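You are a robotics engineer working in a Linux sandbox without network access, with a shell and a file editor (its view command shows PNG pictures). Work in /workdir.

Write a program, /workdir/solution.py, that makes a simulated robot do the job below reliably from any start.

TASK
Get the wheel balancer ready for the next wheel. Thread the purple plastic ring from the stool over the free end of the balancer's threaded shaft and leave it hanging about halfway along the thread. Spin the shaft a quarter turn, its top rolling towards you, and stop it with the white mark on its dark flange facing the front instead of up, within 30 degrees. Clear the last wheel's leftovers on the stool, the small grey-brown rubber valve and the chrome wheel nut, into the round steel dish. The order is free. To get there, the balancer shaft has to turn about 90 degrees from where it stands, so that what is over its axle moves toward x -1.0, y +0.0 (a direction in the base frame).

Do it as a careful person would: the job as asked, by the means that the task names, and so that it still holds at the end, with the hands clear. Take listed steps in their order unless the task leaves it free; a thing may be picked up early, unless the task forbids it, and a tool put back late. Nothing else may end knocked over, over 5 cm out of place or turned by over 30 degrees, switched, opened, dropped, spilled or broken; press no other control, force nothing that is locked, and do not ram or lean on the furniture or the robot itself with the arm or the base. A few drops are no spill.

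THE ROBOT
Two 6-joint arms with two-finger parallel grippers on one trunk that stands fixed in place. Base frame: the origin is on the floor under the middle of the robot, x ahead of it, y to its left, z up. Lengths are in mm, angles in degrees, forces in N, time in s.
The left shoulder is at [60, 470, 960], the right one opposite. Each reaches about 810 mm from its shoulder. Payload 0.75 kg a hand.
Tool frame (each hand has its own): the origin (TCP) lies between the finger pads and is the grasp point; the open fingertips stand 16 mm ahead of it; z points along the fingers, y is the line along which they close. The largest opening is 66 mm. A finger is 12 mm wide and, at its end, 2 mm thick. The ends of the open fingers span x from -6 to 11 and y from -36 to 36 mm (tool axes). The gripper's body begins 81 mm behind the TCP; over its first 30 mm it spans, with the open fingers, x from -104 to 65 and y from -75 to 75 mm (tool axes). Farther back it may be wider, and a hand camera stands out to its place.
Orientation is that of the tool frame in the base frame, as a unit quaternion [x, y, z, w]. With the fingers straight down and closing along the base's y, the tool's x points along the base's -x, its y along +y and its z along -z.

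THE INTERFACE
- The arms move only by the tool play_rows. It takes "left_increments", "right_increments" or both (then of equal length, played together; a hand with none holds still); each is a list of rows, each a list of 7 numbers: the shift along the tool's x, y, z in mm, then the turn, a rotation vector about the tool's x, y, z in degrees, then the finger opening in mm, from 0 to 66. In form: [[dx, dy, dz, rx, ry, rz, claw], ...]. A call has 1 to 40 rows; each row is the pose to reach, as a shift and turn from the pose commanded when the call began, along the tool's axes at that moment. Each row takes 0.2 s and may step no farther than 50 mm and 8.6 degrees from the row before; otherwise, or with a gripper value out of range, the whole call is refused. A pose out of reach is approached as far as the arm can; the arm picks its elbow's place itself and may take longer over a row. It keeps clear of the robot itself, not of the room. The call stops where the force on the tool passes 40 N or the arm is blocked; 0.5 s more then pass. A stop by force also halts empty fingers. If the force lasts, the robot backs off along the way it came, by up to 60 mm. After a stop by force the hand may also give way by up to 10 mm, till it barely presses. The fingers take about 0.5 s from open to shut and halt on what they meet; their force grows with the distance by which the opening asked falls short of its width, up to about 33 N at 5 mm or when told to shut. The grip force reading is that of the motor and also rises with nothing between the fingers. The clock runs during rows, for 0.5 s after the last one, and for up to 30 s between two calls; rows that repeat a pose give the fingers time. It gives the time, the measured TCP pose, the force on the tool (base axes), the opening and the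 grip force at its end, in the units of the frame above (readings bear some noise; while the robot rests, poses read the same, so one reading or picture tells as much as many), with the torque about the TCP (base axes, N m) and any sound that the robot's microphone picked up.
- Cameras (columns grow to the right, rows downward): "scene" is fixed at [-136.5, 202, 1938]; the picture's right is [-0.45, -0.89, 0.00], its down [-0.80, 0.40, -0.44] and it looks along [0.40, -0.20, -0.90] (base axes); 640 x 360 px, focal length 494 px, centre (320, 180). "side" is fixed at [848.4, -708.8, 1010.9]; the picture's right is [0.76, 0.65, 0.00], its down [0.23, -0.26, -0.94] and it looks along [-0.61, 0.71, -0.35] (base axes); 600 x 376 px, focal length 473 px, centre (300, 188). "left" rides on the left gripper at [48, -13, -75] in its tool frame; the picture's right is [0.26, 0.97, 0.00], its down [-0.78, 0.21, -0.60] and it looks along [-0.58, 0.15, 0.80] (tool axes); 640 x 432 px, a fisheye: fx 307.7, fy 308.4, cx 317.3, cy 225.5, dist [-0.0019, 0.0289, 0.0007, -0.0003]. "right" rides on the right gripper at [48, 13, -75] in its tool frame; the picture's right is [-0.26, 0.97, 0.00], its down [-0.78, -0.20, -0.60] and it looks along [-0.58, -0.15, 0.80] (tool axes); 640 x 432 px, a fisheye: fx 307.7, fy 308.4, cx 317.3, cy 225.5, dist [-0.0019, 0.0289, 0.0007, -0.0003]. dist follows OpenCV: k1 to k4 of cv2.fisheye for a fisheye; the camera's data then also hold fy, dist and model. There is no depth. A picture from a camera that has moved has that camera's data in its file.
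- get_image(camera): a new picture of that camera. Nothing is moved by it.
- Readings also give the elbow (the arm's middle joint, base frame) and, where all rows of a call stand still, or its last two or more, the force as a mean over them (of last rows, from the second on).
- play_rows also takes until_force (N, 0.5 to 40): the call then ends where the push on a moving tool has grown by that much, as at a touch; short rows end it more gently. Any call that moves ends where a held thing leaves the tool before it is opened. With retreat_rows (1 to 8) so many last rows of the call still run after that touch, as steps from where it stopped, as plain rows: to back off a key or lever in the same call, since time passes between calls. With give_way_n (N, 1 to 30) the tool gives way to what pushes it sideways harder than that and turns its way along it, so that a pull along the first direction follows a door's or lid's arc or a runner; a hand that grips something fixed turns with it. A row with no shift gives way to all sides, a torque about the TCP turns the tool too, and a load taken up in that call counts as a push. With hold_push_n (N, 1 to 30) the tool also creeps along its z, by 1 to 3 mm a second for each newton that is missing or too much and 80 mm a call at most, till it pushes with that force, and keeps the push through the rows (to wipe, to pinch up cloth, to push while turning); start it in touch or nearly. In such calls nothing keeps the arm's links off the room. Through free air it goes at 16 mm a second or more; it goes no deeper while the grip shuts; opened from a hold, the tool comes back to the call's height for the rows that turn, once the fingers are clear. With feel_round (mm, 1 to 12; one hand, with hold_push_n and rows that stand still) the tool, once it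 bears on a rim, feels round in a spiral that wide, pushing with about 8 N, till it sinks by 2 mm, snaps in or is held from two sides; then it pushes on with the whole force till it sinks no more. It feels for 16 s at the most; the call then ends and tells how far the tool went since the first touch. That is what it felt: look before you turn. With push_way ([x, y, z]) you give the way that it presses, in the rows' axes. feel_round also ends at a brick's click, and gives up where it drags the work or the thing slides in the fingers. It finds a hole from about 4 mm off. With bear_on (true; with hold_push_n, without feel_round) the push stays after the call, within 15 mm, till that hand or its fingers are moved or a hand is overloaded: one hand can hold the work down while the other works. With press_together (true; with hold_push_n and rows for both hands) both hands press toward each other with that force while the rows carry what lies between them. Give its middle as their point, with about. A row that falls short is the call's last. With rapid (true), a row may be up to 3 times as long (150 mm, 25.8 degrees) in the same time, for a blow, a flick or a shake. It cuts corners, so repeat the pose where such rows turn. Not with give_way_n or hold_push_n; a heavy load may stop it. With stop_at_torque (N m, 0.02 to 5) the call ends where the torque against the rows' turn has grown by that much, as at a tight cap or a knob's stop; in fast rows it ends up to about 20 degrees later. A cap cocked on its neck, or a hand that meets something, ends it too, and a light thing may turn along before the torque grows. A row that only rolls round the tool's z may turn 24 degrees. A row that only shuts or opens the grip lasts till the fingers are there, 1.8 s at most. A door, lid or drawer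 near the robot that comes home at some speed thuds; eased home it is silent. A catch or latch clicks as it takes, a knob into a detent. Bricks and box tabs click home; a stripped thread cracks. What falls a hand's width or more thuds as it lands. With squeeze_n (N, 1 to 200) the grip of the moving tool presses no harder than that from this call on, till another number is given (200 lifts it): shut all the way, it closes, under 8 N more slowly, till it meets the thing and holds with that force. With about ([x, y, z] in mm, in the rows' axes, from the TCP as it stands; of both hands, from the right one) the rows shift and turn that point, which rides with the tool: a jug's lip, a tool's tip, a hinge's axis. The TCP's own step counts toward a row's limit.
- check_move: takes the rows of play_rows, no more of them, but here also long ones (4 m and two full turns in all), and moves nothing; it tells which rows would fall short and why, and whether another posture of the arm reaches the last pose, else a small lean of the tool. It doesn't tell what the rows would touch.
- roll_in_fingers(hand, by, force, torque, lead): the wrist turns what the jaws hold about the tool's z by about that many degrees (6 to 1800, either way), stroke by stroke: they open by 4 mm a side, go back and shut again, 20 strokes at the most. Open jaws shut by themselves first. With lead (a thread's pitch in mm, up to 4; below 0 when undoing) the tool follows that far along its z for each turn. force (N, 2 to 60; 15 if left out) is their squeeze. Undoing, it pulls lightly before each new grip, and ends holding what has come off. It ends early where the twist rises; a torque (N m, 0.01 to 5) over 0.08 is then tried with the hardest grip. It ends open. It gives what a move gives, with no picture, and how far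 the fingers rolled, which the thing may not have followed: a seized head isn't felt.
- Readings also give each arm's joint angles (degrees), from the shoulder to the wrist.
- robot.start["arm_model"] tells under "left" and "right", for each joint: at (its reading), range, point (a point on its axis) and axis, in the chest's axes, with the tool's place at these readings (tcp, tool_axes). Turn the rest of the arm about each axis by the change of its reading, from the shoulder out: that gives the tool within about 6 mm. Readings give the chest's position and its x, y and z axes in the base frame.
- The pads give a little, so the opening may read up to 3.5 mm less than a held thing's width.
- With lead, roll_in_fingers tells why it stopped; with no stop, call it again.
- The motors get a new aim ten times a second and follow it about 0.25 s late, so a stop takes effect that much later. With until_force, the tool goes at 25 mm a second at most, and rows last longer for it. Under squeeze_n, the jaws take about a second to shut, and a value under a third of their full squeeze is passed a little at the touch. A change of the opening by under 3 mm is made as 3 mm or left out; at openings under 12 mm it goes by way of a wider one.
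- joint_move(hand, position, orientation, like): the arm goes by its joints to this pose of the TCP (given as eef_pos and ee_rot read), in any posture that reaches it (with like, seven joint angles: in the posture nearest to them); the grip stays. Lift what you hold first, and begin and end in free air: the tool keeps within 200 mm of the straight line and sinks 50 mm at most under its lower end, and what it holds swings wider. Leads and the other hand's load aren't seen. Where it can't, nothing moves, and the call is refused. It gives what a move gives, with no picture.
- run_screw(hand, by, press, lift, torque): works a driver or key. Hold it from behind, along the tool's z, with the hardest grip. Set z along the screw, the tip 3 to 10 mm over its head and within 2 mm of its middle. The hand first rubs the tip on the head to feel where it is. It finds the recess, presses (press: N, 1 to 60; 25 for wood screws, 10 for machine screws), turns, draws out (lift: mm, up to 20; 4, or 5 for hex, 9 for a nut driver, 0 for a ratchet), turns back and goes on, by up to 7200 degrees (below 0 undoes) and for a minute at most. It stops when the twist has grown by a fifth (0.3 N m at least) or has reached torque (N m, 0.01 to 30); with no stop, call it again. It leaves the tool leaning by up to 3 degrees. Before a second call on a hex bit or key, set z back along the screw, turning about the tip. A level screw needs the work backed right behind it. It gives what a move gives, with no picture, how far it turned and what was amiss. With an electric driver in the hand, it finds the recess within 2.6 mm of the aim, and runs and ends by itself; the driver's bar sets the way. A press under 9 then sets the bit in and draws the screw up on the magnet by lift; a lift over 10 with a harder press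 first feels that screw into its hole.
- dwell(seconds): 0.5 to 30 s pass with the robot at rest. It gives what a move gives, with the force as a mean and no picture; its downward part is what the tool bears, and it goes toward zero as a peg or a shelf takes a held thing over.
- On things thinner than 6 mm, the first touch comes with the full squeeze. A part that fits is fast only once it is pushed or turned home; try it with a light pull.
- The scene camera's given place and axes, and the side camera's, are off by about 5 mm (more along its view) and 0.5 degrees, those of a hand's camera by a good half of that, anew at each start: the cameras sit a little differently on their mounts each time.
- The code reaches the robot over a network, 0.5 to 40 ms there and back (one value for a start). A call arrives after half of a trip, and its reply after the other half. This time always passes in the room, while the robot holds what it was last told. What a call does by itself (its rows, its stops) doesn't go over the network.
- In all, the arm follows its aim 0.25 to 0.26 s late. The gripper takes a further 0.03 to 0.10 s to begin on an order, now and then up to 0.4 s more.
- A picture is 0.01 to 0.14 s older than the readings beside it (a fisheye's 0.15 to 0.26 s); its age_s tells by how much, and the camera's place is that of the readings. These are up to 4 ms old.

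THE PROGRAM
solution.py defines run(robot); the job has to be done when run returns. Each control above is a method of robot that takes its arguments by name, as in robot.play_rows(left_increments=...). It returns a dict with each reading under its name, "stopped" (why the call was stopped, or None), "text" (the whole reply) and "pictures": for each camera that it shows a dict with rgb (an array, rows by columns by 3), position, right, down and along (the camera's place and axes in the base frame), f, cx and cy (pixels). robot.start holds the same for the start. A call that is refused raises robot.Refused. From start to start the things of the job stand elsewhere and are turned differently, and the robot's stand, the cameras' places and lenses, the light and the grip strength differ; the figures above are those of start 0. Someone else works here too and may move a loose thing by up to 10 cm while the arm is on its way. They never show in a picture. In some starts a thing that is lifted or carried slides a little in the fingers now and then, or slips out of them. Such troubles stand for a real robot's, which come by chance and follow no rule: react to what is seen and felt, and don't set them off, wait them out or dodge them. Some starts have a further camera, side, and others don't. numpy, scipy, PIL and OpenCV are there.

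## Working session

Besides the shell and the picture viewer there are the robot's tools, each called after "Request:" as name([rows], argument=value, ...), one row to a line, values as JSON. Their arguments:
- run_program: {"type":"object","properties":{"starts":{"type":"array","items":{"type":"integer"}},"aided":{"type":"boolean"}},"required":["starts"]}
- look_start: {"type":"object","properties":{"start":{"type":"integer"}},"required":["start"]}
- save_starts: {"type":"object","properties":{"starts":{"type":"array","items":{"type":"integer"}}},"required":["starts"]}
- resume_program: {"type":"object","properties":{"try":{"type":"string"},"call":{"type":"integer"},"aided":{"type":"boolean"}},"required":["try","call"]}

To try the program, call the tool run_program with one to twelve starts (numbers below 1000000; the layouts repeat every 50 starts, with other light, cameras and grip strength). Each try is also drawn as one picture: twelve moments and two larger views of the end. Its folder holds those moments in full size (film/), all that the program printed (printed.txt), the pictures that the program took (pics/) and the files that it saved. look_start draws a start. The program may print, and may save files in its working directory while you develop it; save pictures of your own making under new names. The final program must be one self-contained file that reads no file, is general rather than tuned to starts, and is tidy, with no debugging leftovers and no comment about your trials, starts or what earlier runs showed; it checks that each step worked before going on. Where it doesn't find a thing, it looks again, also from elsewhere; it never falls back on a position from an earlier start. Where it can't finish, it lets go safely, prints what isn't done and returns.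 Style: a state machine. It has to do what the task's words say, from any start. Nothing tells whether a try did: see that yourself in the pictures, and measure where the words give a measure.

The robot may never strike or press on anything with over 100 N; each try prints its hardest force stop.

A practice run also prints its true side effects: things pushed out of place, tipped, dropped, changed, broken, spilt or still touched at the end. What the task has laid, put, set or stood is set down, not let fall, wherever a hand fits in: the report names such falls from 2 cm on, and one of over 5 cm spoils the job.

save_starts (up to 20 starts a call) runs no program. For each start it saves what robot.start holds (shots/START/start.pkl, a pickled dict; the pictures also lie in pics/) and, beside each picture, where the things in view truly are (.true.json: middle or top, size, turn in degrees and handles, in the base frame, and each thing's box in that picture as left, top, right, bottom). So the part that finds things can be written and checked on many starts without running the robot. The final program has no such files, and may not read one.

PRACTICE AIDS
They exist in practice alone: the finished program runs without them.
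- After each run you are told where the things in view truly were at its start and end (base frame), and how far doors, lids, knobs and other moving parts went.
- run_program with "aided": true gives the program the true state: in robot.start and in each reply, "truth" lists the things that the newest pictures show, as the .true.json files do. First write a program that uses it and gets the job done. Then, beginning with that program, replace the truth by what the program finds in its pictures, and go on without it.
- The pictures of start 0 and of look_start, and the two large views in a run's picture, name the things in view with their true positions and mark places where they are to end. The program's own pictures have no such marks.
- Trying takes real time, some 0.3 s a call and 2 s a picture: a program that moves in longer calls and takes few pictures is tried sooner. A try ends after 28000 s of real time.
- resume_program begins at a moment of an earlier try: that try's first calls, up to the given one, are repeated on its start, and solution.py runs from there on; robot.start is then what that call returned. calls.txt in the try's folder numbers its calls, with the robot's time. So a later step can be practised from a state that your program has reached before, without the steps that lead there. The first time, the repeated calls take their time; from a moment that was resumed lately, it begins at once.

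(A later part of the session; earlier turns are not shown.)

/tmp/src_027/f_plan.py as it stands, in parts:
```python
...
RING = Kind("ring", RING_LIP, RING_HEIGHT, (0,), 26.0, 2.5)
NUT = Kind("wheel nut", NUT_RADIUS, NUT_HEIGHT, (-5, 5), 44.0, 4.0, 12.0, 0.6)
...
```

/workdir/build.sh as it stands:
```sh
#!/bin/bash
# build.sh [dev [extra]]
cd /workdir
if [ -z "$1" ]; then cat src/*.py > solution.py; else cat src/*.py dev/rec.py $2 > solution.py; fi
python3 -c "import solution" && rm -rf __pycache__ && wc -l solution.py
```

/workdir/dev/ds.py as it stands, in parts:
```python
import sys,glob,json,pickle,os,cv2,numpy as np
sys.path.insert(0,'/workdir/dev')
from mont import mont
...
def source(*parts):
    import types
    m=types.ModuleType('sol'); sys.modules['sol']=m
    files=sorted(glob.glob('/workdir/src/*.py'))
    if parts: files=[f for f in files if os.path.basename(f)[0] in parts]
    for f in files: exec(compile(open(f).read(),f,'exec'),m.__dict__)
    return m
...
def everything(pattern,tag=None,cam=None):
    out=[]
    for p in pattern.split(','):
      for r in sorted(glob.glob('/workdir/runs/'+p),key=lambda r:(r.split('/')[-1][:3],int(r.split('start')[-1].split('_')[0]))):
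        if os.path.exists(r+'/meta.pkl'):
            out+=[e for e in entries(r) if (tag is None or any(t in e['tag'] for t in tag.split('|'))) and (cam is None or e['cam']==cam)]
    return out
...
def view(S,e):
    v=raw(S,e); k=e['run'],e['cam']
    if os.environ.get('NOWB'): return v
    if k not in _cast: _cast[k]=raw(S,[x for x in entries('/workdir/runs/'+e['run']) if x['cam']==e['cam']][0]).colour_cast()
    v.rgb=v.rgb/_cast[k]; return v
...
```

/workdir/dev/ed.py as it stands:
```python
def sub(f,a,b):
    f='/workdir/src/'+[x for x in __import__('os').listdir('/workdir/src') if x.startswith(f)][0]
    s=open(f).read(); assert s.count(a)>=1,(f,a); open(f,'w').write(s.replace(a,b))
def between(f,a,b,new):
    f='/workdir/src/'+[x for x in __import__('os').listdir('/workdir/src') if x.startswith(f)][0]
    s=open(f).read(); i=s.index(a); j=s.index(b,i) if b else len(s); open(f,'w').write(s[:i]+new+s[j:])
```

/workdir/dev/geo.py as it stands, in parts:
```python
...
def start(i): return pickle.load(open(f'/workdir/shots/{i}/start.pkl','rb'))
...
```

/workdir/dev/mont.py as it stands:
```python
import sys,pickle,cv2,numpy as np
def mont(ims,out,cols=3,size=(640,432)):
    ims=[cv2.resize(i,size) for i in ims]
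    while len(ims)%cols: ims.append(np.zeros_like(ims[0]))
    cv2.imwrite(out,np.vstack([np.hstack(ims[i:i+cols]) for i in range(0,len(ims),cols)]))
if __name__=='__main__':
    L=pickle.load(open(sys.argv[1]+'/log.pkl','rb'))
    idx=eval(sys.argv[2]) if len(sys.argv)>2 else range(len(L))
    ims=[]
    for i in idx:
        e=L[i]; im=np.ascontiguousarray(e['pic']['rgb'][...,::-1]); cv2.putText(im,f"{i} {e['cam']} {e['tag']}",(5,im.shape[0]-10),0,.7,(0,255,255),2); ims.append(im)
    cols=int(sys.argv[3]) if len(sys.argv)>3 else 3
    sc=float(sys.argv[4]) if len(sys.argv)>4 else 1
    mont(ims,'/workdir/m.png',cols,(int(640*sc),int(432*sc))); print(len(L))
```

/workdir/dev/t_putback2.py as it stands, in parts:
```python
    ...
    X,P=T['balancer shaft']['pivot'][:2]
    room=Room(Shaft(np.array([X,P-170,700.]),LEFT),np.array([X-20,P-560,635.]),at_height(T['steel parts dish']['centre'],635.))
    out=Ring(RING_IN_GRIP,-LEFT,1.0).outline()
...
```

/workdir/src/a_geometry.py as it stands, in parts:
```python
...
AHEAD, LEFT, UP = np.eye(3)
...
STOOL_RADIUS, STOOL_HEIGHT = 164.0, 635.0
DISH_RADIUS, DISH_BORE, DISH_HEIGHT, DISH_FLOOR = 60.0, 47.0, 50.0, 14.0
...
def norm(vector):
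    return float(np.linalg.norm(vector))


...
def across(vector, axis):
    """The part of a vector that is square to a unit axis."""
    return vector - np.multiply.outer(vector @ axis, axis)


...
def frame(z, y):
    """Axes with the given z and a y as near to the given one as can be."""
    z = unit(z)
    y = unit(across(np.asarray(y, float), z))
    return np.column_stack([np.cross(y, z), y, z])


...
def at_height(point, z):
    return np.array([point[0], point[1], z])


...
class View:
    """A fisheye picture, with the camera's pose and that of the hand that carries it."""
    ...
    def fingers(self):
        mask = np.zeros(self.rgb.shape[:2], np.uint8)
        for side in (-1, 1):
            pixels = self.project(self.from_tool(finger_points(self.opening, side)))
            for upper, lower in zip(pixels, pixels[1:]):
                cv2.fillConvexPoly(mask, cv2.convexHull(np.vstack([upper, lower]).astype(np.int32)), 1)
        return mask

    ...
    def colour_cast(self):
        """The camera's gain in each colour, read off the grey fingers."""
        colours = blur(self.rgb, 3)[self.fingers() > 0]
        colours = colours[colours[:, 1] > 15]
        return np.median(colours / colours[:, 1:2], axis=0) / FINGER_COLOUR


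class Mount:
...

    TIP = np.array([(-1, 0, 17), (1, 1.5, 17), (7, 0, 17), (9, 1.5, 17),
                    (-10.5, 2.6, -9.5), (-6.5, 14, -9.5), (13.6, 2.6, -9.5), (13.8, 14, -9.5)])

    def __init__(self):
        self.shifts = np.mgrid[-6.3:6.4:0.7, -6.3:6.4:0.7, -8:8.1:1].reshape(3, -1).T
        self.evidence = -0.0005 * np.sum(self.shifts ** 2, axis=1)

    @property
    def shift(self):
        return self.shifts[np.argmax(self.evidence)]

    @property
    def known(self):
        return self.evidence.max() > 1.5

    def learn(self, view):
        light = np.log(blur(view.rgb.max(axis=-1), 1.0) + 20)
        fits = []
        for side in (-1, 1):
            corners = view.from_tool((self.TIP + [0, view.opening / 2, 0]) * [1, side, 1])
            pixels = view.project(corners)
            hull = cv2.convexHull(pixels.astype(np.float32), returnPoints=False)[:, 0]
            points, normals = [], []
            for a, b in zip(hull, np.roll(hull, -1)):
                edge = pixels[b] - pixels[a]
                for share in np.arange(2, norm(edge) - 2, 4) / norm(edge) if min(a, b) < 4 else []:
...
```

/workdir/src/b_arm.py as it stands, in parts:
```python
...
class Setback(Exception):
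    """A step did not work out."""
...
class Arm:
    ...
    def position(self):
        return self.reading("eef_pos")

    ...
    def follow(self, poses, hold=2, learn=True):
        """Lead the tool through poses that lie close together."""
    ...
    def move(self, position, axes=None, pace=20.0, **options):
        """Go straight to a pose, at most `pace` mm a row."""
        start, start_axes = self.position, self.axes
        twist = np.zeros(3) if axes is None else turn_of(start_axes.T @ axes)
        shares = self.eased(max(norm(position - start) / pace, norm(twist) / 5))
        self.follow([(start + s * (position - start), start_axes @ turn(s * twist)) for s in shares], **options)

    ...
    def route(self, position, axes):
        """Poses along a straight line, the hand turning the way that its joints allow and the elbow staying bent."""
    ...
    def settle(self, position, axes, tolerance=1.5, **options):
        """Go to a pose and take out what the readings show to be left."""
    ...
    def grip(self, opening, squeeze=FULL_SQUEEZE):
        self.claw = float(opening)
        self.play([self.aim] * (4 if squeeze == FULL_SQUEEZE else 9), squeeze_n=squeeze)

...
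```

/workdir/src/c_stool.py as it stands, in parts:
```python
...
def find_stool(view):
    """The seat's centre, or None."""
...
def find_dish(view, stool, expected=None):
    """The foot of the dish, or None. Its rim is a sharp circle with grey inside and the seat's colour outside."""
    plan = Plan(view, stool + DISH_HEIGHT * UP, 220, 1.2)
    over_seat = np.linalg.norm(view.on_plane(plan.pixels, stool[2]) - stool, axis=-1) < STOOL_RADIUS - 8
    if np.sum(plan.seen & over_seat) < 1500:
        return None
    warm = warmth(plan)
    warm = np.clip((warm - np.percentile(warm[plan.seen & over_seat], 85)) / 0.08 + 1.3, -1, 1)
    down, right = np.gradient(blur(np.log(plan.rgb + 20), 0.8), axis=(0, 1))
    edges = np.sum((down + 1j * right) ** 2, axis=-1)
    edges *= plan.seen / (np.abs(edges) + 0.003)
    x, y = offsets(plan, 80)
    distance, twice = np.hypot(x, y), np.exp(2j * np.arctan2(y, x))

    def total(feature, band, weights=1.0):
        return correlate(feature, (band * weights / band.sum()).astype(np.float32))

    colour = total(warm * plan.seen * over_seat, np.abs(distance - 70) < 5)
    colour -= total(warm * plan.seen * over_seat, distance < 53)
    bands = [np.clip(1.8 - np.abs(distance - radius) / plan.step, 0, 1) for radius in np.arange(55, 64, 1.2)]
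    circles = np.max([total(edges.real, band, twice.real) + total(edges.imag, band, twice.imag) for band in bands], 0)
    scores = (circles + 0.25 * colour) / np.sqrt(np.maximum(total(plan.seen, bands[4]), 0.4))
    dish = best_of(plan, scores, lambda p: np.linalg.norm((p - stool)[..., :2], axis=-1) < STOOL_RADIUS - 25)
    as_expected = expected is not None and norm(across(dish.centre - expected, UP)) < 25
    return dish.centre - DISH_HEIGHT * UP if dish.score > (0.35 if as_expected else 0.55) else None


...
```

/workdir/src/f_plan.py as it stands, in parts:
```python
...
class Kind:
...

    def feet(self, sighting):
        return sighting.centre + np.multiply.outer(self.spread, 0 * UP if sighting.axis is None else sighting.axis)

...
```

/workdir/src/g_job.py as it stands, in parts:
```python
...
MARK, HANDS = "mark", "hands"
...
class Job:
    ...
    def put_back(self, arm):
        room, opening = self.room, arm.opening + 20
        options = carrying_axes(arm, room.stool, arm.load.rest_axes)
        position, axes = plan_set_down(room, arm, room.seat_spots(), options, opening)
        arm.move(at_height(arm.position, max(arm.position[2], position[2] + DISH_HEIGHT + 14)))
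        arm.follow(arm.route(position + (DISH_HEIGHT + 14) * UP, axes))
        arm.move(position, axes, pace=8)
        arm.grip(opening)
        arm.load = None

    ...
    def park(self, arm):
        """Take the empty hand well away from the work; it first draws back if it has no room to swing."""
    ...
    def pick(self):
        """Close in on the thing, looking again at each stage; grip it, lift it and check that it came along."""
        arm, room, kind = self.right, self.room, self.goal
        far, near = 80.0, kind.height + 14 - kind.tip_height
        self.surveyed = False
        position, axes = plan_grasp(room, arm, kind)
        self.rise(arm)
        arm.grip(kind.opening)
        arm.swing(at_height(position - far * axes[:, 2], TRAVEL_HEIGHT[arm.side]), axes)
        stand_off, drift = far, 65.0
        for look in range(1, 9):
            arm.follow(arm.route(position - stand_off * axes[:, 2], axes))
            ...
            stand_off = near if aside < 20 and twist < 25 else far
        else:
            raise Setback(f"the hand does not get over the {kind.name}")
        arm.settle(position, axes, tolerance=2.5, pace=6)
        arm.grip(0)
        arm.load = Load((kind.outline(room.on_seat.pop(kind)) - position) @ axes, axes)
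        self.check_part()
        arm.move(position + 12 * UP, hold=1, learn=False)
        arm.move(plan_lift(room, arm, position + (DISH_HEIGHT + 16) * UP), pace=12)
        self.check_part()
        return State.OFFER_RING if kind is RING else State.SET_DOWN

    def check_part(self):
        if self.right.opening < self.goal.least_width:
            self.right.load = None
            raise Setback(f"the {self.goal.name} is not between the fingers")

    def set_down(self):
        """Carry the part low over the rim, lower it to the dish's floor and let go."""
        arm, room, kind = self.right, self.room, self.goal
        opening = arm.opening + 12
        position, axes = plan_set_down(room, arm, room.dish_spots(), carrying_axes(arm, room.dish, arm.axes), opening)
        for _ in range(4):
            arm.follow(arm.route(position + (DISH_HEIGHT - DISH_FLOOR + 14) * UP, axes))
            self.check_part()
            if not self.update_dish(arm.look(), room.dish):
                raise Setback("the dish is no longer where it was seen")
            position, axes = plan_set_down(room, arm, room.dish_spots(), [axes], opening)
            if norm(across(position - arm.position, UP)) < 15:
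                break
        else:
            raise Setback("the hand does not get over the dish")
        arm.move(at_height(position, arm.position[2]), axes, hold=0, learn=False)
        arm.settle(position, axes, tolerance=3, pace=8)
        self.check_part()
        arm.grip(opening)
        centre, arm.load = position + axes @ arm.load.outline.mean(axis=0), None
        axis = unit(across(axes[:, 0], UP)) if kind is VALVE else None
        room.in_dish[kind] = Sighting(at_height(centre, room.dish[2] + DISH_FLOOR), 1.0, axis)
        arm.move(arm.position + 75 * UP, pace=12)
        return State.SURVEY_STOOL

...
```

View /workdir/m.png

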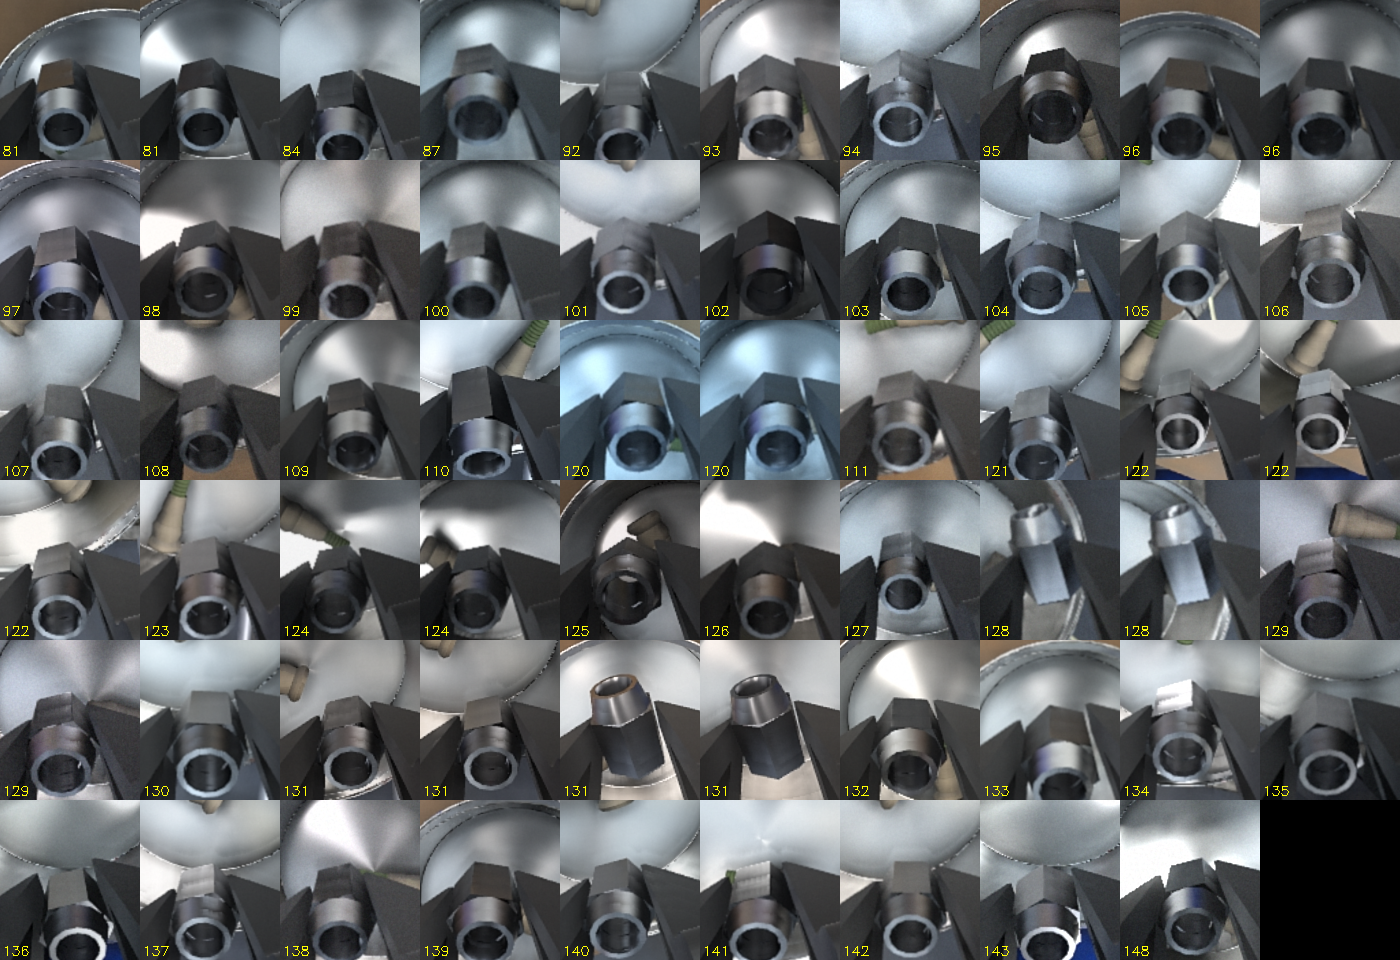

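View /workdir/m2.png

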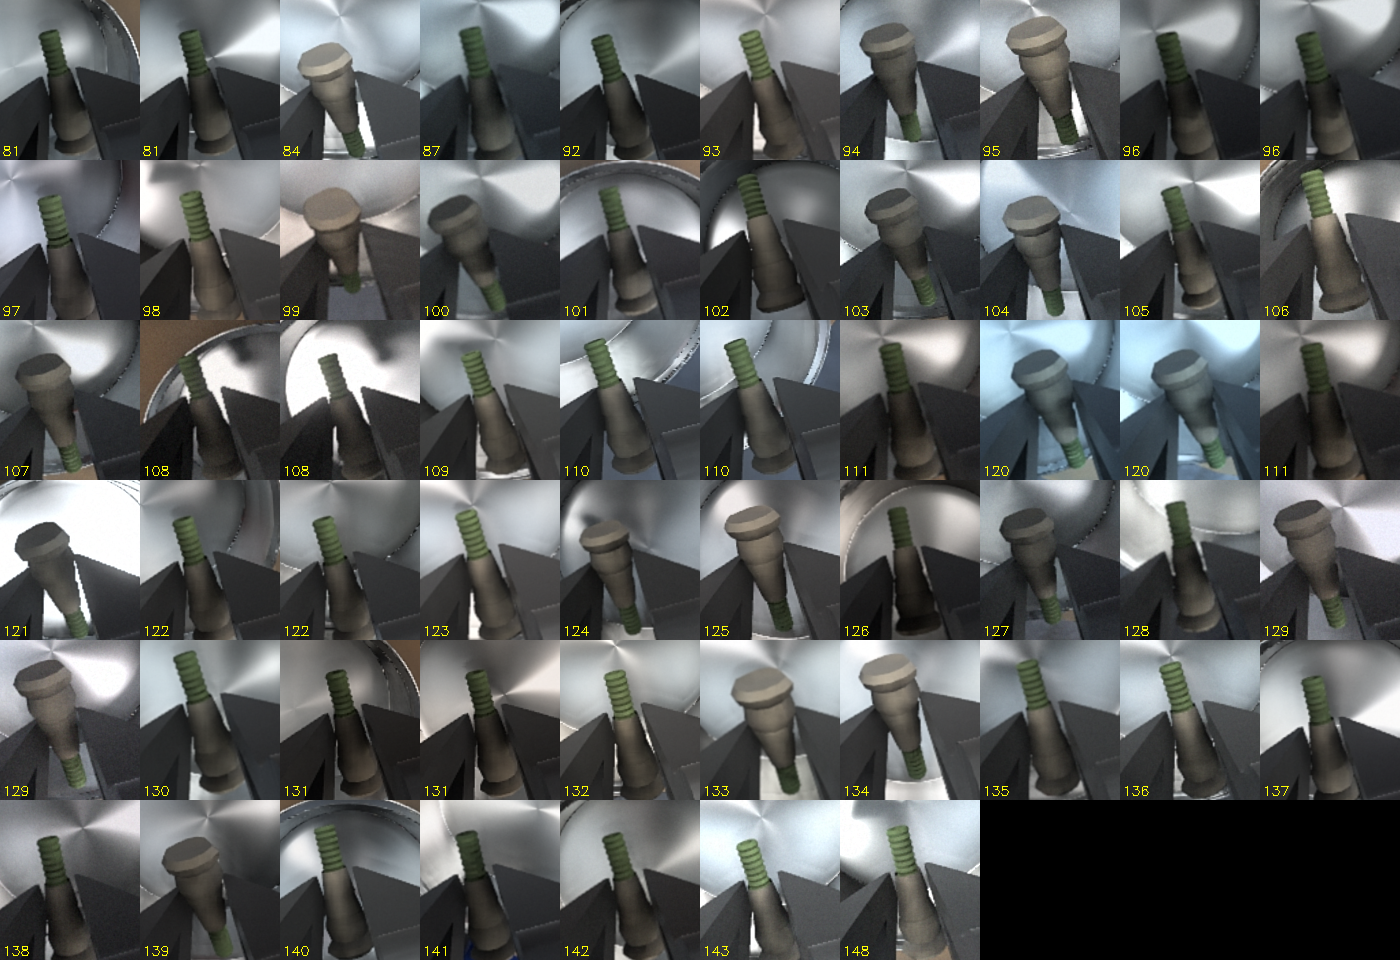

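```bash
cd /workdir && python3 - <<'EOF'
import sys; sys.path.insert(0,'dev')
from ed import *
sub('f','''    def feet(self, sighting):''','''    @property
    def slack(self):
        """How far it can slide down between the fingers."""
        return self.height - self.tip_height

    @property
    def carrying_height(self):
        """Of its foot over the seat, so that it clears the dish even after sliding."""
        return DISH_HEIGHT + max(self.slack + 4, 16)

    def feet(self, sighting):''')
sub('g','far, near = 80.0, kind.height + 14 - kind.tip_height','far, near = 80.0, kind.slack + 14')
sub('g','position + (DISH_HEIGHT + 16) * UP), pace=12)','position + kind.carrying_height * UP), pace=12)')
sub('g','''        arm.move(at_height(arm.position, max(arm.position[2], position[2] + DISH_HEIGHT + 14)))
        arm.follow(arm.route(position + (DISH_HEIGHT + 14) * UP, axes))
''','''        above = position + NUT.carrying_height * UP
        arm.move(at_height(arm.position, max(arm.position[2], above[2])))
        arm.follow(arm.route(above, axes))
''')
sub('g','''"""Carry the part low over the rim, lower it to the dish's floor and let go."""''',
'''"""Carry the part over the rim, lower it to the dish's floor and let go. One that has slid lands early."""''')
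sub('g','position + (DISH_HEIGHT - DISH_FLOOR + 14) * UP, axes))','position + (kind.carrying_height - DISH_FLOOR - 2) * UP, axes))')
sub('g','''        arm.settle(position, axes, tolerance=3, pace=8)
        self.check_part()
''','''        arm.move(position, axes, pace=8, learn=False)
        shortfall = arm.position - position
        if shortfall[2] > kind.slack or norm(across(shortfall, UP)) > arm.BLOCKED:
            raise Setback(f"the {kind.name} does not go down into the dish")
        self.check_part()
''')
EOF
python3 - <<'EOF'
import glob,re,numpy as np
errs=[]
for f in sorted(glob.glob('/workdir/runs/02[0457]*/log.txt')):
    L=open(f).read().split('\n')
    for i,l in enumerate(L):
        if 'LOOK right set_down' in l:
            m=[x for x in L[i+1:i+9] if ' r at ' in x or 'LOOK' in x or 'grip' in x]
            if len(m)>1 and ' r at ' in m[0] and ' r at ' in m[1]:
                errs.append([float(v) for v in re.search(r'err \[(.*?)\]',m[1]).group(1).split()]+[int(f.split('start')[1].split('/')[0])])
e=np.array(errs); print(len(e)); np.set_printoptions(precision=1,suppress=True,linewidth=200)
print(np.sort(e[:,2])); print(np.sort(np.hypot(e[:,0],e[:,1]))[-12:]); print(e[np.argsort(-e[:,2])[:8]])
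EOF
```

```text
98
[-2.  -1.9 -1.8 -1.8 -1.8 -1.8 -1.8 -1.7 -1.7 -1.6 -1.6 -1.6 -1.5 -1.5 -1.5 -1.4 -1.4 -1.4 -1.3 -1.3 -1.3 -1.3 -1.2 -1.2 -1.1 -1.1 -1.1 -1.1 -1.1 -1.  -1.  -1.  -0.9 -0.9 -0.9 -0.8 -0.8 -0.8 -0.8
 -0.8 -0.8 -0.8 -0.8 -0.7 -0.7 -0.7 -0.7 -0.7 -0.6 -0.6 -0.6 -0.6 -0.5 -0.5 -0.4 -0.4 -0.4 -0.4 -0.4 -0.4 -0.3 -0.3 -0.2 -0.2 -0.2 -0.1 -0.1 -0.1  0.   0.1  0.1  0.2  0.2  0.2  0.2  0.3  0.3  0.3
  0.3  0.3  0.4  0.4  0.5  0.5  0.7  0.8  0.8  0.8  0.9  1.   1.8  2.4  4.7  7.5  8.4 12.7 13.4 13.8]
[ 2.7  2.8  2.8  2.9  3.   3.3  3.6  4.4  4.9  5.7  8.2 12.4]
[[ 12.    3.   13.8 129. ]
 [  6.7   4.7  13.4 131. ]
 [  5.    2.8  12.7 122. ]
 [  2.4   0.5   8.4 125. ]
 [  0.8   3.5   7.5 127. ]
 [  1.2   4.8   4.7 123. ]
 [  1.3  -0.4   2.4 128. ]
 [  2.8  -0.7   1.8 122. ]]
```

```bash
cd /workdir && cat > /tmp/t_dish.py <<'EOF'
import sys,types,glob,os,json; sys.path.insert(0,'/workdir/dev')
from ds import *
from multiprocessing import Pool
from scipy.spatial.transform import Rotation
def mk(name,a=None,b=None):
    m=types.ModuleType(name); sys.modules[name]=m
    s=''.join(open(f).read() for f in sorted(glob.glob('/workdir/src/*.py')))
    if a: assert a in s; s=s.replace(a,b)
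    exec(s,m.__dict__); return m
A=mk('A'); B=mk('B','< STOOL_RADIUS - 25)','< STOOL_RADIUS)')
def fromfile(S,f,opening):
    d=json.load(open(f[:-4]+'.json')); d['rgb']=cv2.imread(f)[...,::-1].copy()
    cam=S.frame(d['along'],d['down']); mount=S.frame([-0.58,-0.15,0.80],[-0.78,-0.20,-0.60]); ax=cam@mount.T
    return S.View(d,np.array(d['position'])-ax@S.CAMERA_PLACE,ax,opening)
cast=fromfile(A,'/workdir/runs/031_start148/pics/037_right.png',66).colour_cast()
for n in (169,172,175,179,182,187):
    v=fromfile(A,f'/workdir/runs/031_start148/pics/{n}_right.png',66); v.rgb=v.rgb/cast
    s=A.find_stool(v); print(n,s,A.find_dish(v,s),B.find_dish(v,s))
def one(e):
    v=view(A,e); s=A.find_stool(v)
    if s is None: return None
    a,b=A.find_dish(v,s),B.find_dish(v,s)
    if (a is None)!=(b is None) or (a is not None and np.abs(a-b).max()>1): return e['run'],e['tag'],os.path.basename(e['file']),s,a,b
E=everything('020*,024*,025*,027*','survey_stool|set_down|80.0','right'); print(len(E))
with Pool(8) as p:
    for r in p.map(one,E):
        if r: print(r)
EOF
OMP_NUM_THREADS=1 python3 /tmp/t_dish.py
```

```text
169 [ 385.6 -247.3  635. ] None [ 507.6 -158.9  635. ]
172 [ 390.5 -263.9  635. ] None [ 511.3 -171.9  635. ]
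175 [ 387.9 -255.3  635. ] None [ 511.1 -164.5  635. ]
179 [ 385.5 -260.   635. ] None [ 505.1 -169.2  635. ]
182 [ 385.5 -247.2  635. ] None [ 506.3 -154.   635. ]
187 [ 388.2 -255.3  635. ] None [ 511.4 -164.5  635. ]
630
('020_start92', 'set_down wheel nut ', '152_right.png', array([ 430., -295.,  635.]), None, array([ 516. , -170.6,  635. ]))
('020_start93', 'survey_stool ring ', '037_right.png', array([ 437.7, -284.8,  635. ]), array([ 438.5, -146. ,  635. ]), array([ 438.5, -140. ,  635. ]))
('020_start93', 'set_down valve ', '138_right.png', array([ 405., -285.,  635.]), None, array([ 451.4, -136.6,  635. ]))
('020_start94', 'pick valve 80.0', '119_right.png', array([ 435., -320.,  635.]), None, array([ 543.8, -204. ,  635. ]))
('020_start96', 'pick valve 80.0', '116_right.png', array([ 425., -365.,  635.]), None, array([ 448.6, -213. ,  635. ]))
('020_start97', 'survey_stool ring ', '037_right.png', array([ 505., -410.,  635.]), array([ 495. , -272.4,  635. ]), array([ 495. , -265.2,  635. ]))
('020_start98', 'survey_stool ring ', '039_right.png', array([ 405.9, -330. ,  635. ]), None, array([ 461.9, -191.2,  635. ]))
('024_start105', 'set_down wheel nut ', '144_right.png', array([ 385., -240.,  635.]), None, array([ 531. , -203.2,  635. ]))
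('024_start107', 'set_down wheel nut ', '165_right.png', array([ 385., -330.,  635.]), None, array([ 469.8, -210.4,  635. ]))
('024_start109', 'set_down valve ', '122_right.png', array([ 330., -280.,  635.]), None, array([ 476. , -216.8,  635. ]))
('025_start121', 'set_down wheel nut ', '153_right.png', array([ 385., -275.,  635.]), None, array([ 408.6, -119.4,  635. ]))
('025_start125', 'survey_stool ring ', '039_right.png', array([ 326.4, -330.4,  635. ]), None, array([ 411.2, -201.2,  635. ]))
('025_start126', 'pick wheel nut 80.0', '144_right.png', array([ 295., -240.,  635.]), None, array([ 444.6, -276.4,  635. ]))
('025_start131', 'set_down wheel nut ', '158_right.png', array([ 485., -280.,  635.]), None, array([ 500.2, -131.6,  635. ]))
('027_start134', 'survey_stool ring ', '038_right.png', array([ 411., -299.,  635.]), None, array([ 444.2, -141. ,  635. ]))
('027_start135', 'set_down valve ', '125_right.png', array([ 330., -290.,  635.]), None, array([ 460.4, -212.4,  635. ]))
('027_start139', 'survey_stool ring ', '037_right.png', array([ 450., -285.,  635.]), array([ 484.4, -151. ,  635. ]), array([ 485.6, -143.8,  635. ]))
('027_start141', 'pick valve 80.0', '116_right.png', array([ 420., -205.,  635.]), array([ 545.6, -147.8,  635. ]), array([ 548. , -144.2,  635. ]))
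('027_start143', 'set_down valve ', '123_right.png', array([ 415., -285.,  635.]), None, array([ 450.6, -139. ,  635. ]))
```

```bash
cd /workdir && python3 - <<'EOF'
import json,glob
for s in (92,93,94,96,97,98,105,107,109,121,125,126,131,134,135,139,141,143):
    for f in glob.glob(f'shots/{s%50}/**/*.true.json',recursive=True):
        d=json.load(open(f)); T=d if isinstance(d,list) else d.get('things',[])
        x=[t.get('centre') for t in T if t['name']=='steel parts dish']
        if x: print(s,x[0],end='; '); break
import sys; sys.path.insert(0,'dev')
from ed import *
sub('c','< STOOL_RADIUS - 25)','< STOOL_RADIUS)')
EOF
cat > dev/x_deep.py <<'EOF'
def PREPARE(job):
    job.rounds[MARK]=job.rounds[RING]=99
    job.park(job.left)
    k=int(job.link.robot.start['left_eef_pos'][0]*10)%3; up=[13,17,20][k]; print('slid by',up); done=[]
    arm=job.right; grip=arm.grip
    def g(o,*a,**kw):
        if o==0 and job.goal is NUT and not done:
            done.append(1); arm.settle(arm.position+up*UP,arm.axes)
        return grip(o,*a,**kw)
    arm.grip=g
EOF
./build.sh dev dev/x_deep.py
```

```text
92 [515.0, -163.0, 660.0]; 93 [450.0, -130.0, 660.0]; 94 [543.0, -200.0, 660.0]; 96 [457.0, -213.0, 660.0]; 97 [487.0, -260.0, 660.0]; 98 [463.0, -185.0, 660.0]; 105 [527.0, -198.0, 660.0]; 107 [470.0, -201.0, 660.0]; 109 [475.0, -211.0, 660.0]; 121 [403.0, -121.0, 660.0]; 125 [415.0, -202.0, 660.0]; 126 [447.0, -276.0, 660.0]; 131 [495.0, -129.0, 660.0]; 134 [458.0, -152.0, 660.0]; 135 [464.0, -206.0, 660.0]; 139 [487.0, -149.0, 660.0]; 141 [550.0, -130.0, 660.0]; 143 [450.0, -130.0, 660.0]; 1777 solution.py
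```

Request:
run_program(starts=[148,2,5,9,13,16], aided=true)

```text
start 148: the program ran to its end; ended at 115 s after 71 calls; force stops 0; side effects: none; picture: runs/036_start148/film.png
truly, at the start (base frame, mm): purple hub ring middle [328.0, -209.0, 640.0], turned -7.0 degrees; balancer shaft thread top [420.0, 140.0, 718.0], turned 0.0 degrees; balancer shaft middle [420.0, 284.0, 700.0], turned to 0.0 degrees (shut 0.0, open 360.0); perished snap-in valve middle [436.0, -358.0, 644.0], turned -145.0 degrees; top dish top [463.0, -185.0, 649.0], turned 179.0 degrees; chrome wheel nut middle [297.0, -307.0, 650.0], turned 65.0 degrees; steel parts dish middle [463.0, -185.0, 660.0], turned 179.0 degrees; balancer hood middle [716.0, 251.0, 844.0], turned to 72.0 degrees (shut 0.0, open 72.0); workshop stool middle [400.0, -250.0, 318.0], turned -90.0 degrees
truly, at the end (base frame, mm): purple hub ring middle [328.0, -209.0, 640.0], turned -7.0 degrees; balancer shaft thread top [420.0, 140.0, 718.0], turned 0.0 degrees; balancer shaft middle [420.0, 284.0, 700.0], turned to 0.0 degrees (shut 0.0, open 360.0); perished snap-in valve middle [462.0, -168.0, 658.0], turned 180.0 degrees; top dish top [463.0, -185.0, 649.0], turned 179.0 degrees; chrome wheel nut middle [478.0, -199.0, 664.0], turned 178.0 degrees; steel parts dish middle [463.0, -185.0, 660.0], turned 179.0 degrees; balancer hood middle [716.0, 251.0, 844.0], turned to 72.0 degrees (shut 0.0, open 72.0); workshop stool middle [400.0, -250.0, 318.0], turned -90.0 degrees; distance gauge arm middle [457.0, 592.0, 802.0], slid to -0.0 (shut 0.0, open 190.0)
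truly, parts that move: balancer shaft turns from 0 (shut) to 360 (open) degrees: 0 at the start, 0 to 0 on the way, 0 at the end; balancer hood turns from 0 (shut) to 72 (open) degrees: 72 at the start, 72 to 72 on the way, 72 at the end; distance gauge arm slides from 0 (shut) to 190 (open) mm: -0 at the start, -0 to -0 on the way, -0 at the end
slid by 20
Setback in PICK: the valve is no longer where it was seen
Not done: the white mark is not turned to the front.
Not done: the ring does not hang halfway along the thread.

start 2: the program ran to its end; ended at 88 s after 57 calls; force stops 0; side effects: none; picture: runs/036_start2/film.png
truly, at the start (base frame, mm): purple hub ring middle [299.0, -239.0, 640.0], turned -82.0 degrees; balancer shaft thread top [370.0, 90.0, 718.0], turned 0.0 degrees; balancer shaft middle [370.0, 234.0, 700.0], turned to 0.0 degrees (shut 0.0, open 360.0); perished snap-in valve middle [257.0, -333.0, 644.0], turned -116.0 degrees; top dish top [415.0, -231.0, 649.0], turned -92.0 degrees; chrome wheel nut middle [418.0, -325.0, 650.0], turned 94.0 degrees; steel parts dish middle [415.0, -231.0, 660.0], turned -92.0 degrees; balancer hood middle [666.0, 201.0, 844.0], turned to 72.0 degrees (shut 0.0, open 72.0)
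truly, at the end (base frame, mm): purple hub ring middle [299.0, -239.0, 640.0], turned -82.0 degrees; balancer shaft thread top [370.0, 90.0, 718.0], turned 0.0 degrees; balancer shaft middle [370.0, 234.0, 700.0], turned to 0.0 degrees (shut 0.0, open 360.0); perished snap-in valve middle [394.0, -232.0, 658.0], turned -116.0 degrees; top dish top [415.0, -231.0, 649.0], turned -92.0 degrees; chrome wheel nut middle [430.0, -219.0, 664.0], turned 55.0 degrees; steel parts dish middle [415.0, -231.0, 660.0], turned -92.0 degrees; balancer hood middle [666.0, 201.0, 844.0], turned to 72.0 degrees (shut 0.0, open 72.0); distance gauge arm middle [408.0, 542.0, 802.0], slid to -0.0 (shut 0.0, open 190.0); workshop stool middle [350.0, -300.0, 318.0], turned -90.0 degrees
truly, parts that move: balancer shaft turns from 0 (shut) to 360 (open) degrees: 0 at the start, 0 to 0 on the way, 0 at the end; balancer hood turns from 0 (shut) to 72 (open) degrees: 72 at the start, 72 to 72 on the way, 72 at the end; distance gauge arm slides from 0 (shut) to 190 (open) mm: -0 at the start, -0 to -0 on the way, -0 at the end
slid by 17
Not done: the white mark is not turned to the front.
Not done: the ring does not hang halfway along the thread.

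start 5: the program ran to its end; ended at 111 s after 71 calls; force stops 0; side effects: none; picture: runs/036_start5/film.png
truly, at the start (base frame, mm): purple hub ring middle [380.0, -179.0, 640.0], turned -120.0 degrees; balancer shaft thread top [470.0, 140.0, 718.0], turned 0.0 degrees; balancer shaft middle [470.0, 284.0, 700.0], turned to 0.0 degrees (shut 0.0, open 360.0); perished snap-in valve middle [413.0, -368.0, 644.0], turned 5.0 degrees; top dish top [527.0, -198.0, 649.0], turned -96.0 degrees; chrome wheel nut middle [501.0, -339.0, 650.0], turned 157.0 degrees; steel parts dish middle [527.0, -198.0, 660.0], turned -96.0 degrees; workshop stool middle [450.0, -250.0, 318.0], turned -90.0 degrees; balancer hood middle [766.0, 251.0, 844.0], turned to 72.0 degrees (shut 0.0, open 72.0)
truly, at the end (base frame, mm): purple hub ring middle [380.0, -179.0, 640.0], turned -119.0 degrees; balancer shaft thread top [470.0, 140.0, 718.0], turned 0.0 degrees; balancer shaft middle [470.0, 284.0, 700.0], turned to 0.0 degrees (shut 0.0, open 360.0); perished snap-in valve middle [526.0, -223.0, 658.0], turned 6.0 degrees; top dish top [527.0, -198.0, 649.0], turned -96.0 degrees; chrome wheel nut middle [546.0, -189.0, 664.0], turned 154.0 degrees; steel parts dish middle [527.0, -198.0, 660.0], turned -96.0 degrees; workshop stool middle [450.0, -250.0, 318.0], turned -90.0 degrees
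truly, parts that move: balancer shaft turns from 0 (shut) to 360 (open) degrees: 0 at the start, 0 to 0 on the way, 0 at the end; balancer hood turns from 0 (shut) to 72 (open) degrees: 72 at the start, 72 to 72 on the way, 72 at the end
slid by 17
Setback in PICK: the wheel nut is no longer where it was seen
Not done: the white mark is not turned to the front.
Not done: the ring does not hang halfway along the thread.

start 9: the program ran to its end; ended at 86 s after 52 calls; force stops 0; side effects: none; picture: runs/036_start9/film.png
truly, at the start (base frame, mm): purple hub ring middle [308.0, -213.0, 640.0], turned -97.0 degrees; balancer shaft thread top [420.0, 140.0, 718.0], turned 0.0 degrees; balancer shaft middle [420.0, 284.0, 700.0], turned to 0.0 degrees (shut 0.0, open 360.0); perished snap-in valve middle [342.0, -348.0, 644.0], turned -124.0 degrees; top dish top [475.0, -211.0, 649.0], turned -64.0 degrees; chrome wheel nut middle [523.0, -335.0, 650.0], turned -167.0 degrees; steel parts dish middle [475.0, -211.0, 660.0], turned -64.0 degrees; workshop stool middle [400.0, -250.0, 318.0], turned -90.0 degrees; balancer hood middle [716.0, 251.0, 844.0], turned to 72.0 degrees (shut 0.0, open 72.0)
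truly, at the end (base frame, mm): purple hub ring middle [308.0, -213.0, 640.0], turned -97.0 degrees; balancer shaft thread top [420.0, 140.0, 718.0], turned 0.0 degrees; balancer shaft middle [420.0, 284.0, 700.0], turned to 0.0 degrees (shut 0.0, open 360.0); perished snap-in valve middle [489.0, -224.0, 658.0], turned -123.0 degrees; top dish top [475.0, -211.0, 649.0], turned -64.0 degrees; chrome wheel nut middle [495.0, -187.0, 664.0], turned -107.0 degrees; steel parts dish middle [475.0, -211.0, 660.0], turned -64.0 degrees; balancer hood middle [716.0, 251.0, 844.0], turned to 72.0 degrees (shut 0.0, open 72.0); workshop stool middle [400.0, -250.0, 318.0], turned -90.0 degrees; distance gauge arm middle [457.0, 592.0, 802.0], slid to -0.0 (shut 0.0, open 190.0)
truly, parts that move: balancer shaft turns from 0 (shut) to 360 (open) degrees: 0 at the start, 0 to 0 on the way, 0 at the end; balancer hood turns from 0 (shut) to 72 (open) degrees: 72 at the start, 72 to 72 on the way, 72 at the end; distance gauge arm slides from 0 (shut) to 190 (open) mm: -0 at the start, -0 to -0 on the way, -0 at the end
slid by 20
Not done: the white mark is not turned to the front.
Not done: the ring does not hang halfway along the thread.

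start 13: the program ran to its end; ended at 317 s after 204 calls; force stops 0; side effects: none; picture: runs/036_start13/film.png
truly, at the start (base frame, mm): purple hub ring middle [261.0, -246.0, 640.0], turned -32.0 degrees; balancer shaft thread top [370.0, 90.0, 718.0], turned 0.0 degrees; balancer shaft middle [370.0, 234.0, 700.0], turned to 0.0 degrees (shut 0.0, open 360.0); perished snap-in valve middle [340.0, -356.0, 644.0], turned -179.0 degrees; top dish top [409.0, -238.0, 649.0], turned -77.0 degrees; chrome wheel nut middle [440.0, -371.0, 650.0], turned 22.0 degrees; steel parts dish middle [409.0, -238.0, 660.0], turned -77.0 degrees; balancer hood middle [666.0, 201.0, 844.0], turned to 72.0 degrees (shut 0.0, open 72.0)
truly, at the end (base frame, mm): purple hub ring middle [261.0, -246.0, 640.0], turned -32.0 degrees; balancer shaft thread top [370.0, 90.0, 718.0], turned 0.0 degrees; balancer shaft middle [370.0, 234.0, 700.0], turned to 0.0 degrees (shut 0.0, open 360.0); perished snap-in valve middle [249.0, -364.0, 642.0], turned -135.0 degrees; top dish top [409.0, -238.0, 649.0], turned -77.0 degrees; chrome wheel nut middle [432.0, -242.0, 664.0], turned -9.0 degrees; steel parts dish middle [409.0, -238.0, 660.0], turned -77.0 degrees; balancer hood middle [666.0, 201.0, 844.0], turned to 72.0 degrees (shut 0.0, open 72.0); workshop stool middle [350.0, -300.0, 318.0], turned -90.0 degrees
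truly, parts that move: balancer shaft turns from 0 (shut) to 360 (open) degrees: 0 at the start, 0 to 0 on the way, 0 at the end; balancer hood turns from 0 (shut) to 72 (open) degrees: 72 at the start, 72 to 72 on the way, 72 at the end
slid by 20
Setback in PICK: the valve is not between the fingers
Setback in PICK: the valve is not between the fingers
Setback in PICK: the valve is not between the fingers
Setback in PICK: the valve is not between the fingers
Setback in PICK: the valve is not between the fingers
Setback in PICK: the valve is not between the fingers
Setback in PICK: the valve is not between the fingers
Setback in PICK: the valve is not between the fingers
Setback in PICK: the valve is not between the fingers
Not done: the white mark is not turned to the front.
Not done: the ring does not hang halfway along the thread.
Not done: the valve is not in the dish.

start 16: the program ran to its end; ended at 88 s after 56 calls; force stops 0; side effects: none; picture: runs/036_start16/film.png
truly, at the start (base frame, mm): purple hub ring middle [330.0, -113.0, 640.0], turned -167.0 degrees; balancer shaft thread top [420.0, 190.0, 718.0], turned 0.0 degrees; balancer shaft middle [420.0, 334.0, 700.0], turned to 0.0 degrees (shut 0.0, open 360.0); perished snap-in valve middle [418.0, -319.0, 644.0], turned -79.0 degrees; top dish top [476.0, -155.0, 649.0], turned 86.0 degrees; chrome wheel nut middle [349.0, -204.0, 650.0], turned -53.0 degrees; steel parts dish middle [476.0, -155.0, 660.0], turned 86.0 degrees
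truly, at the end (base frame, mm): purple hub ring middle [330.0, -113.0, 640.0], turned -167.0 degrees; balancer shaft thread top [420.0, 190.0, 718.0], turned 0.0 degrees; balancer shaft middle [420.0, 334.0, 700.0], turned to 0.0 degrees (shut 0.0, open 360.0); perished snap-in valve middle [459.0, -168.0, 658.0], turned -58.0 degrees; top dish top [476.0, -155.0, 649.0], turned 86.0 degrees; chrome wheel nut middle [502.0, -137.0, 664.0], turned -73.0 degrees; steel parts dish middle [476.0, -155.0, 660.0], turned 86.0 degrees; balancer hood middle [716.0, 301.0, 844.0], turned to 72.0 degrees (shut 0.0, open 72.0)
truly, parts that move: balancer shaft turns from 0 (shut) to 360 (open) degrees: 0 at the start, 0 to 0 on the way, 0 at the end; balancer hood turns from 0 (shut) to 72 (open) degrees: 72 at the start, 72 to 72 on the way, 72 at the end
slid by 20
Not done: the white mark is not turned to the front.
Not done: the ring does not hang halfway along the thread.
```

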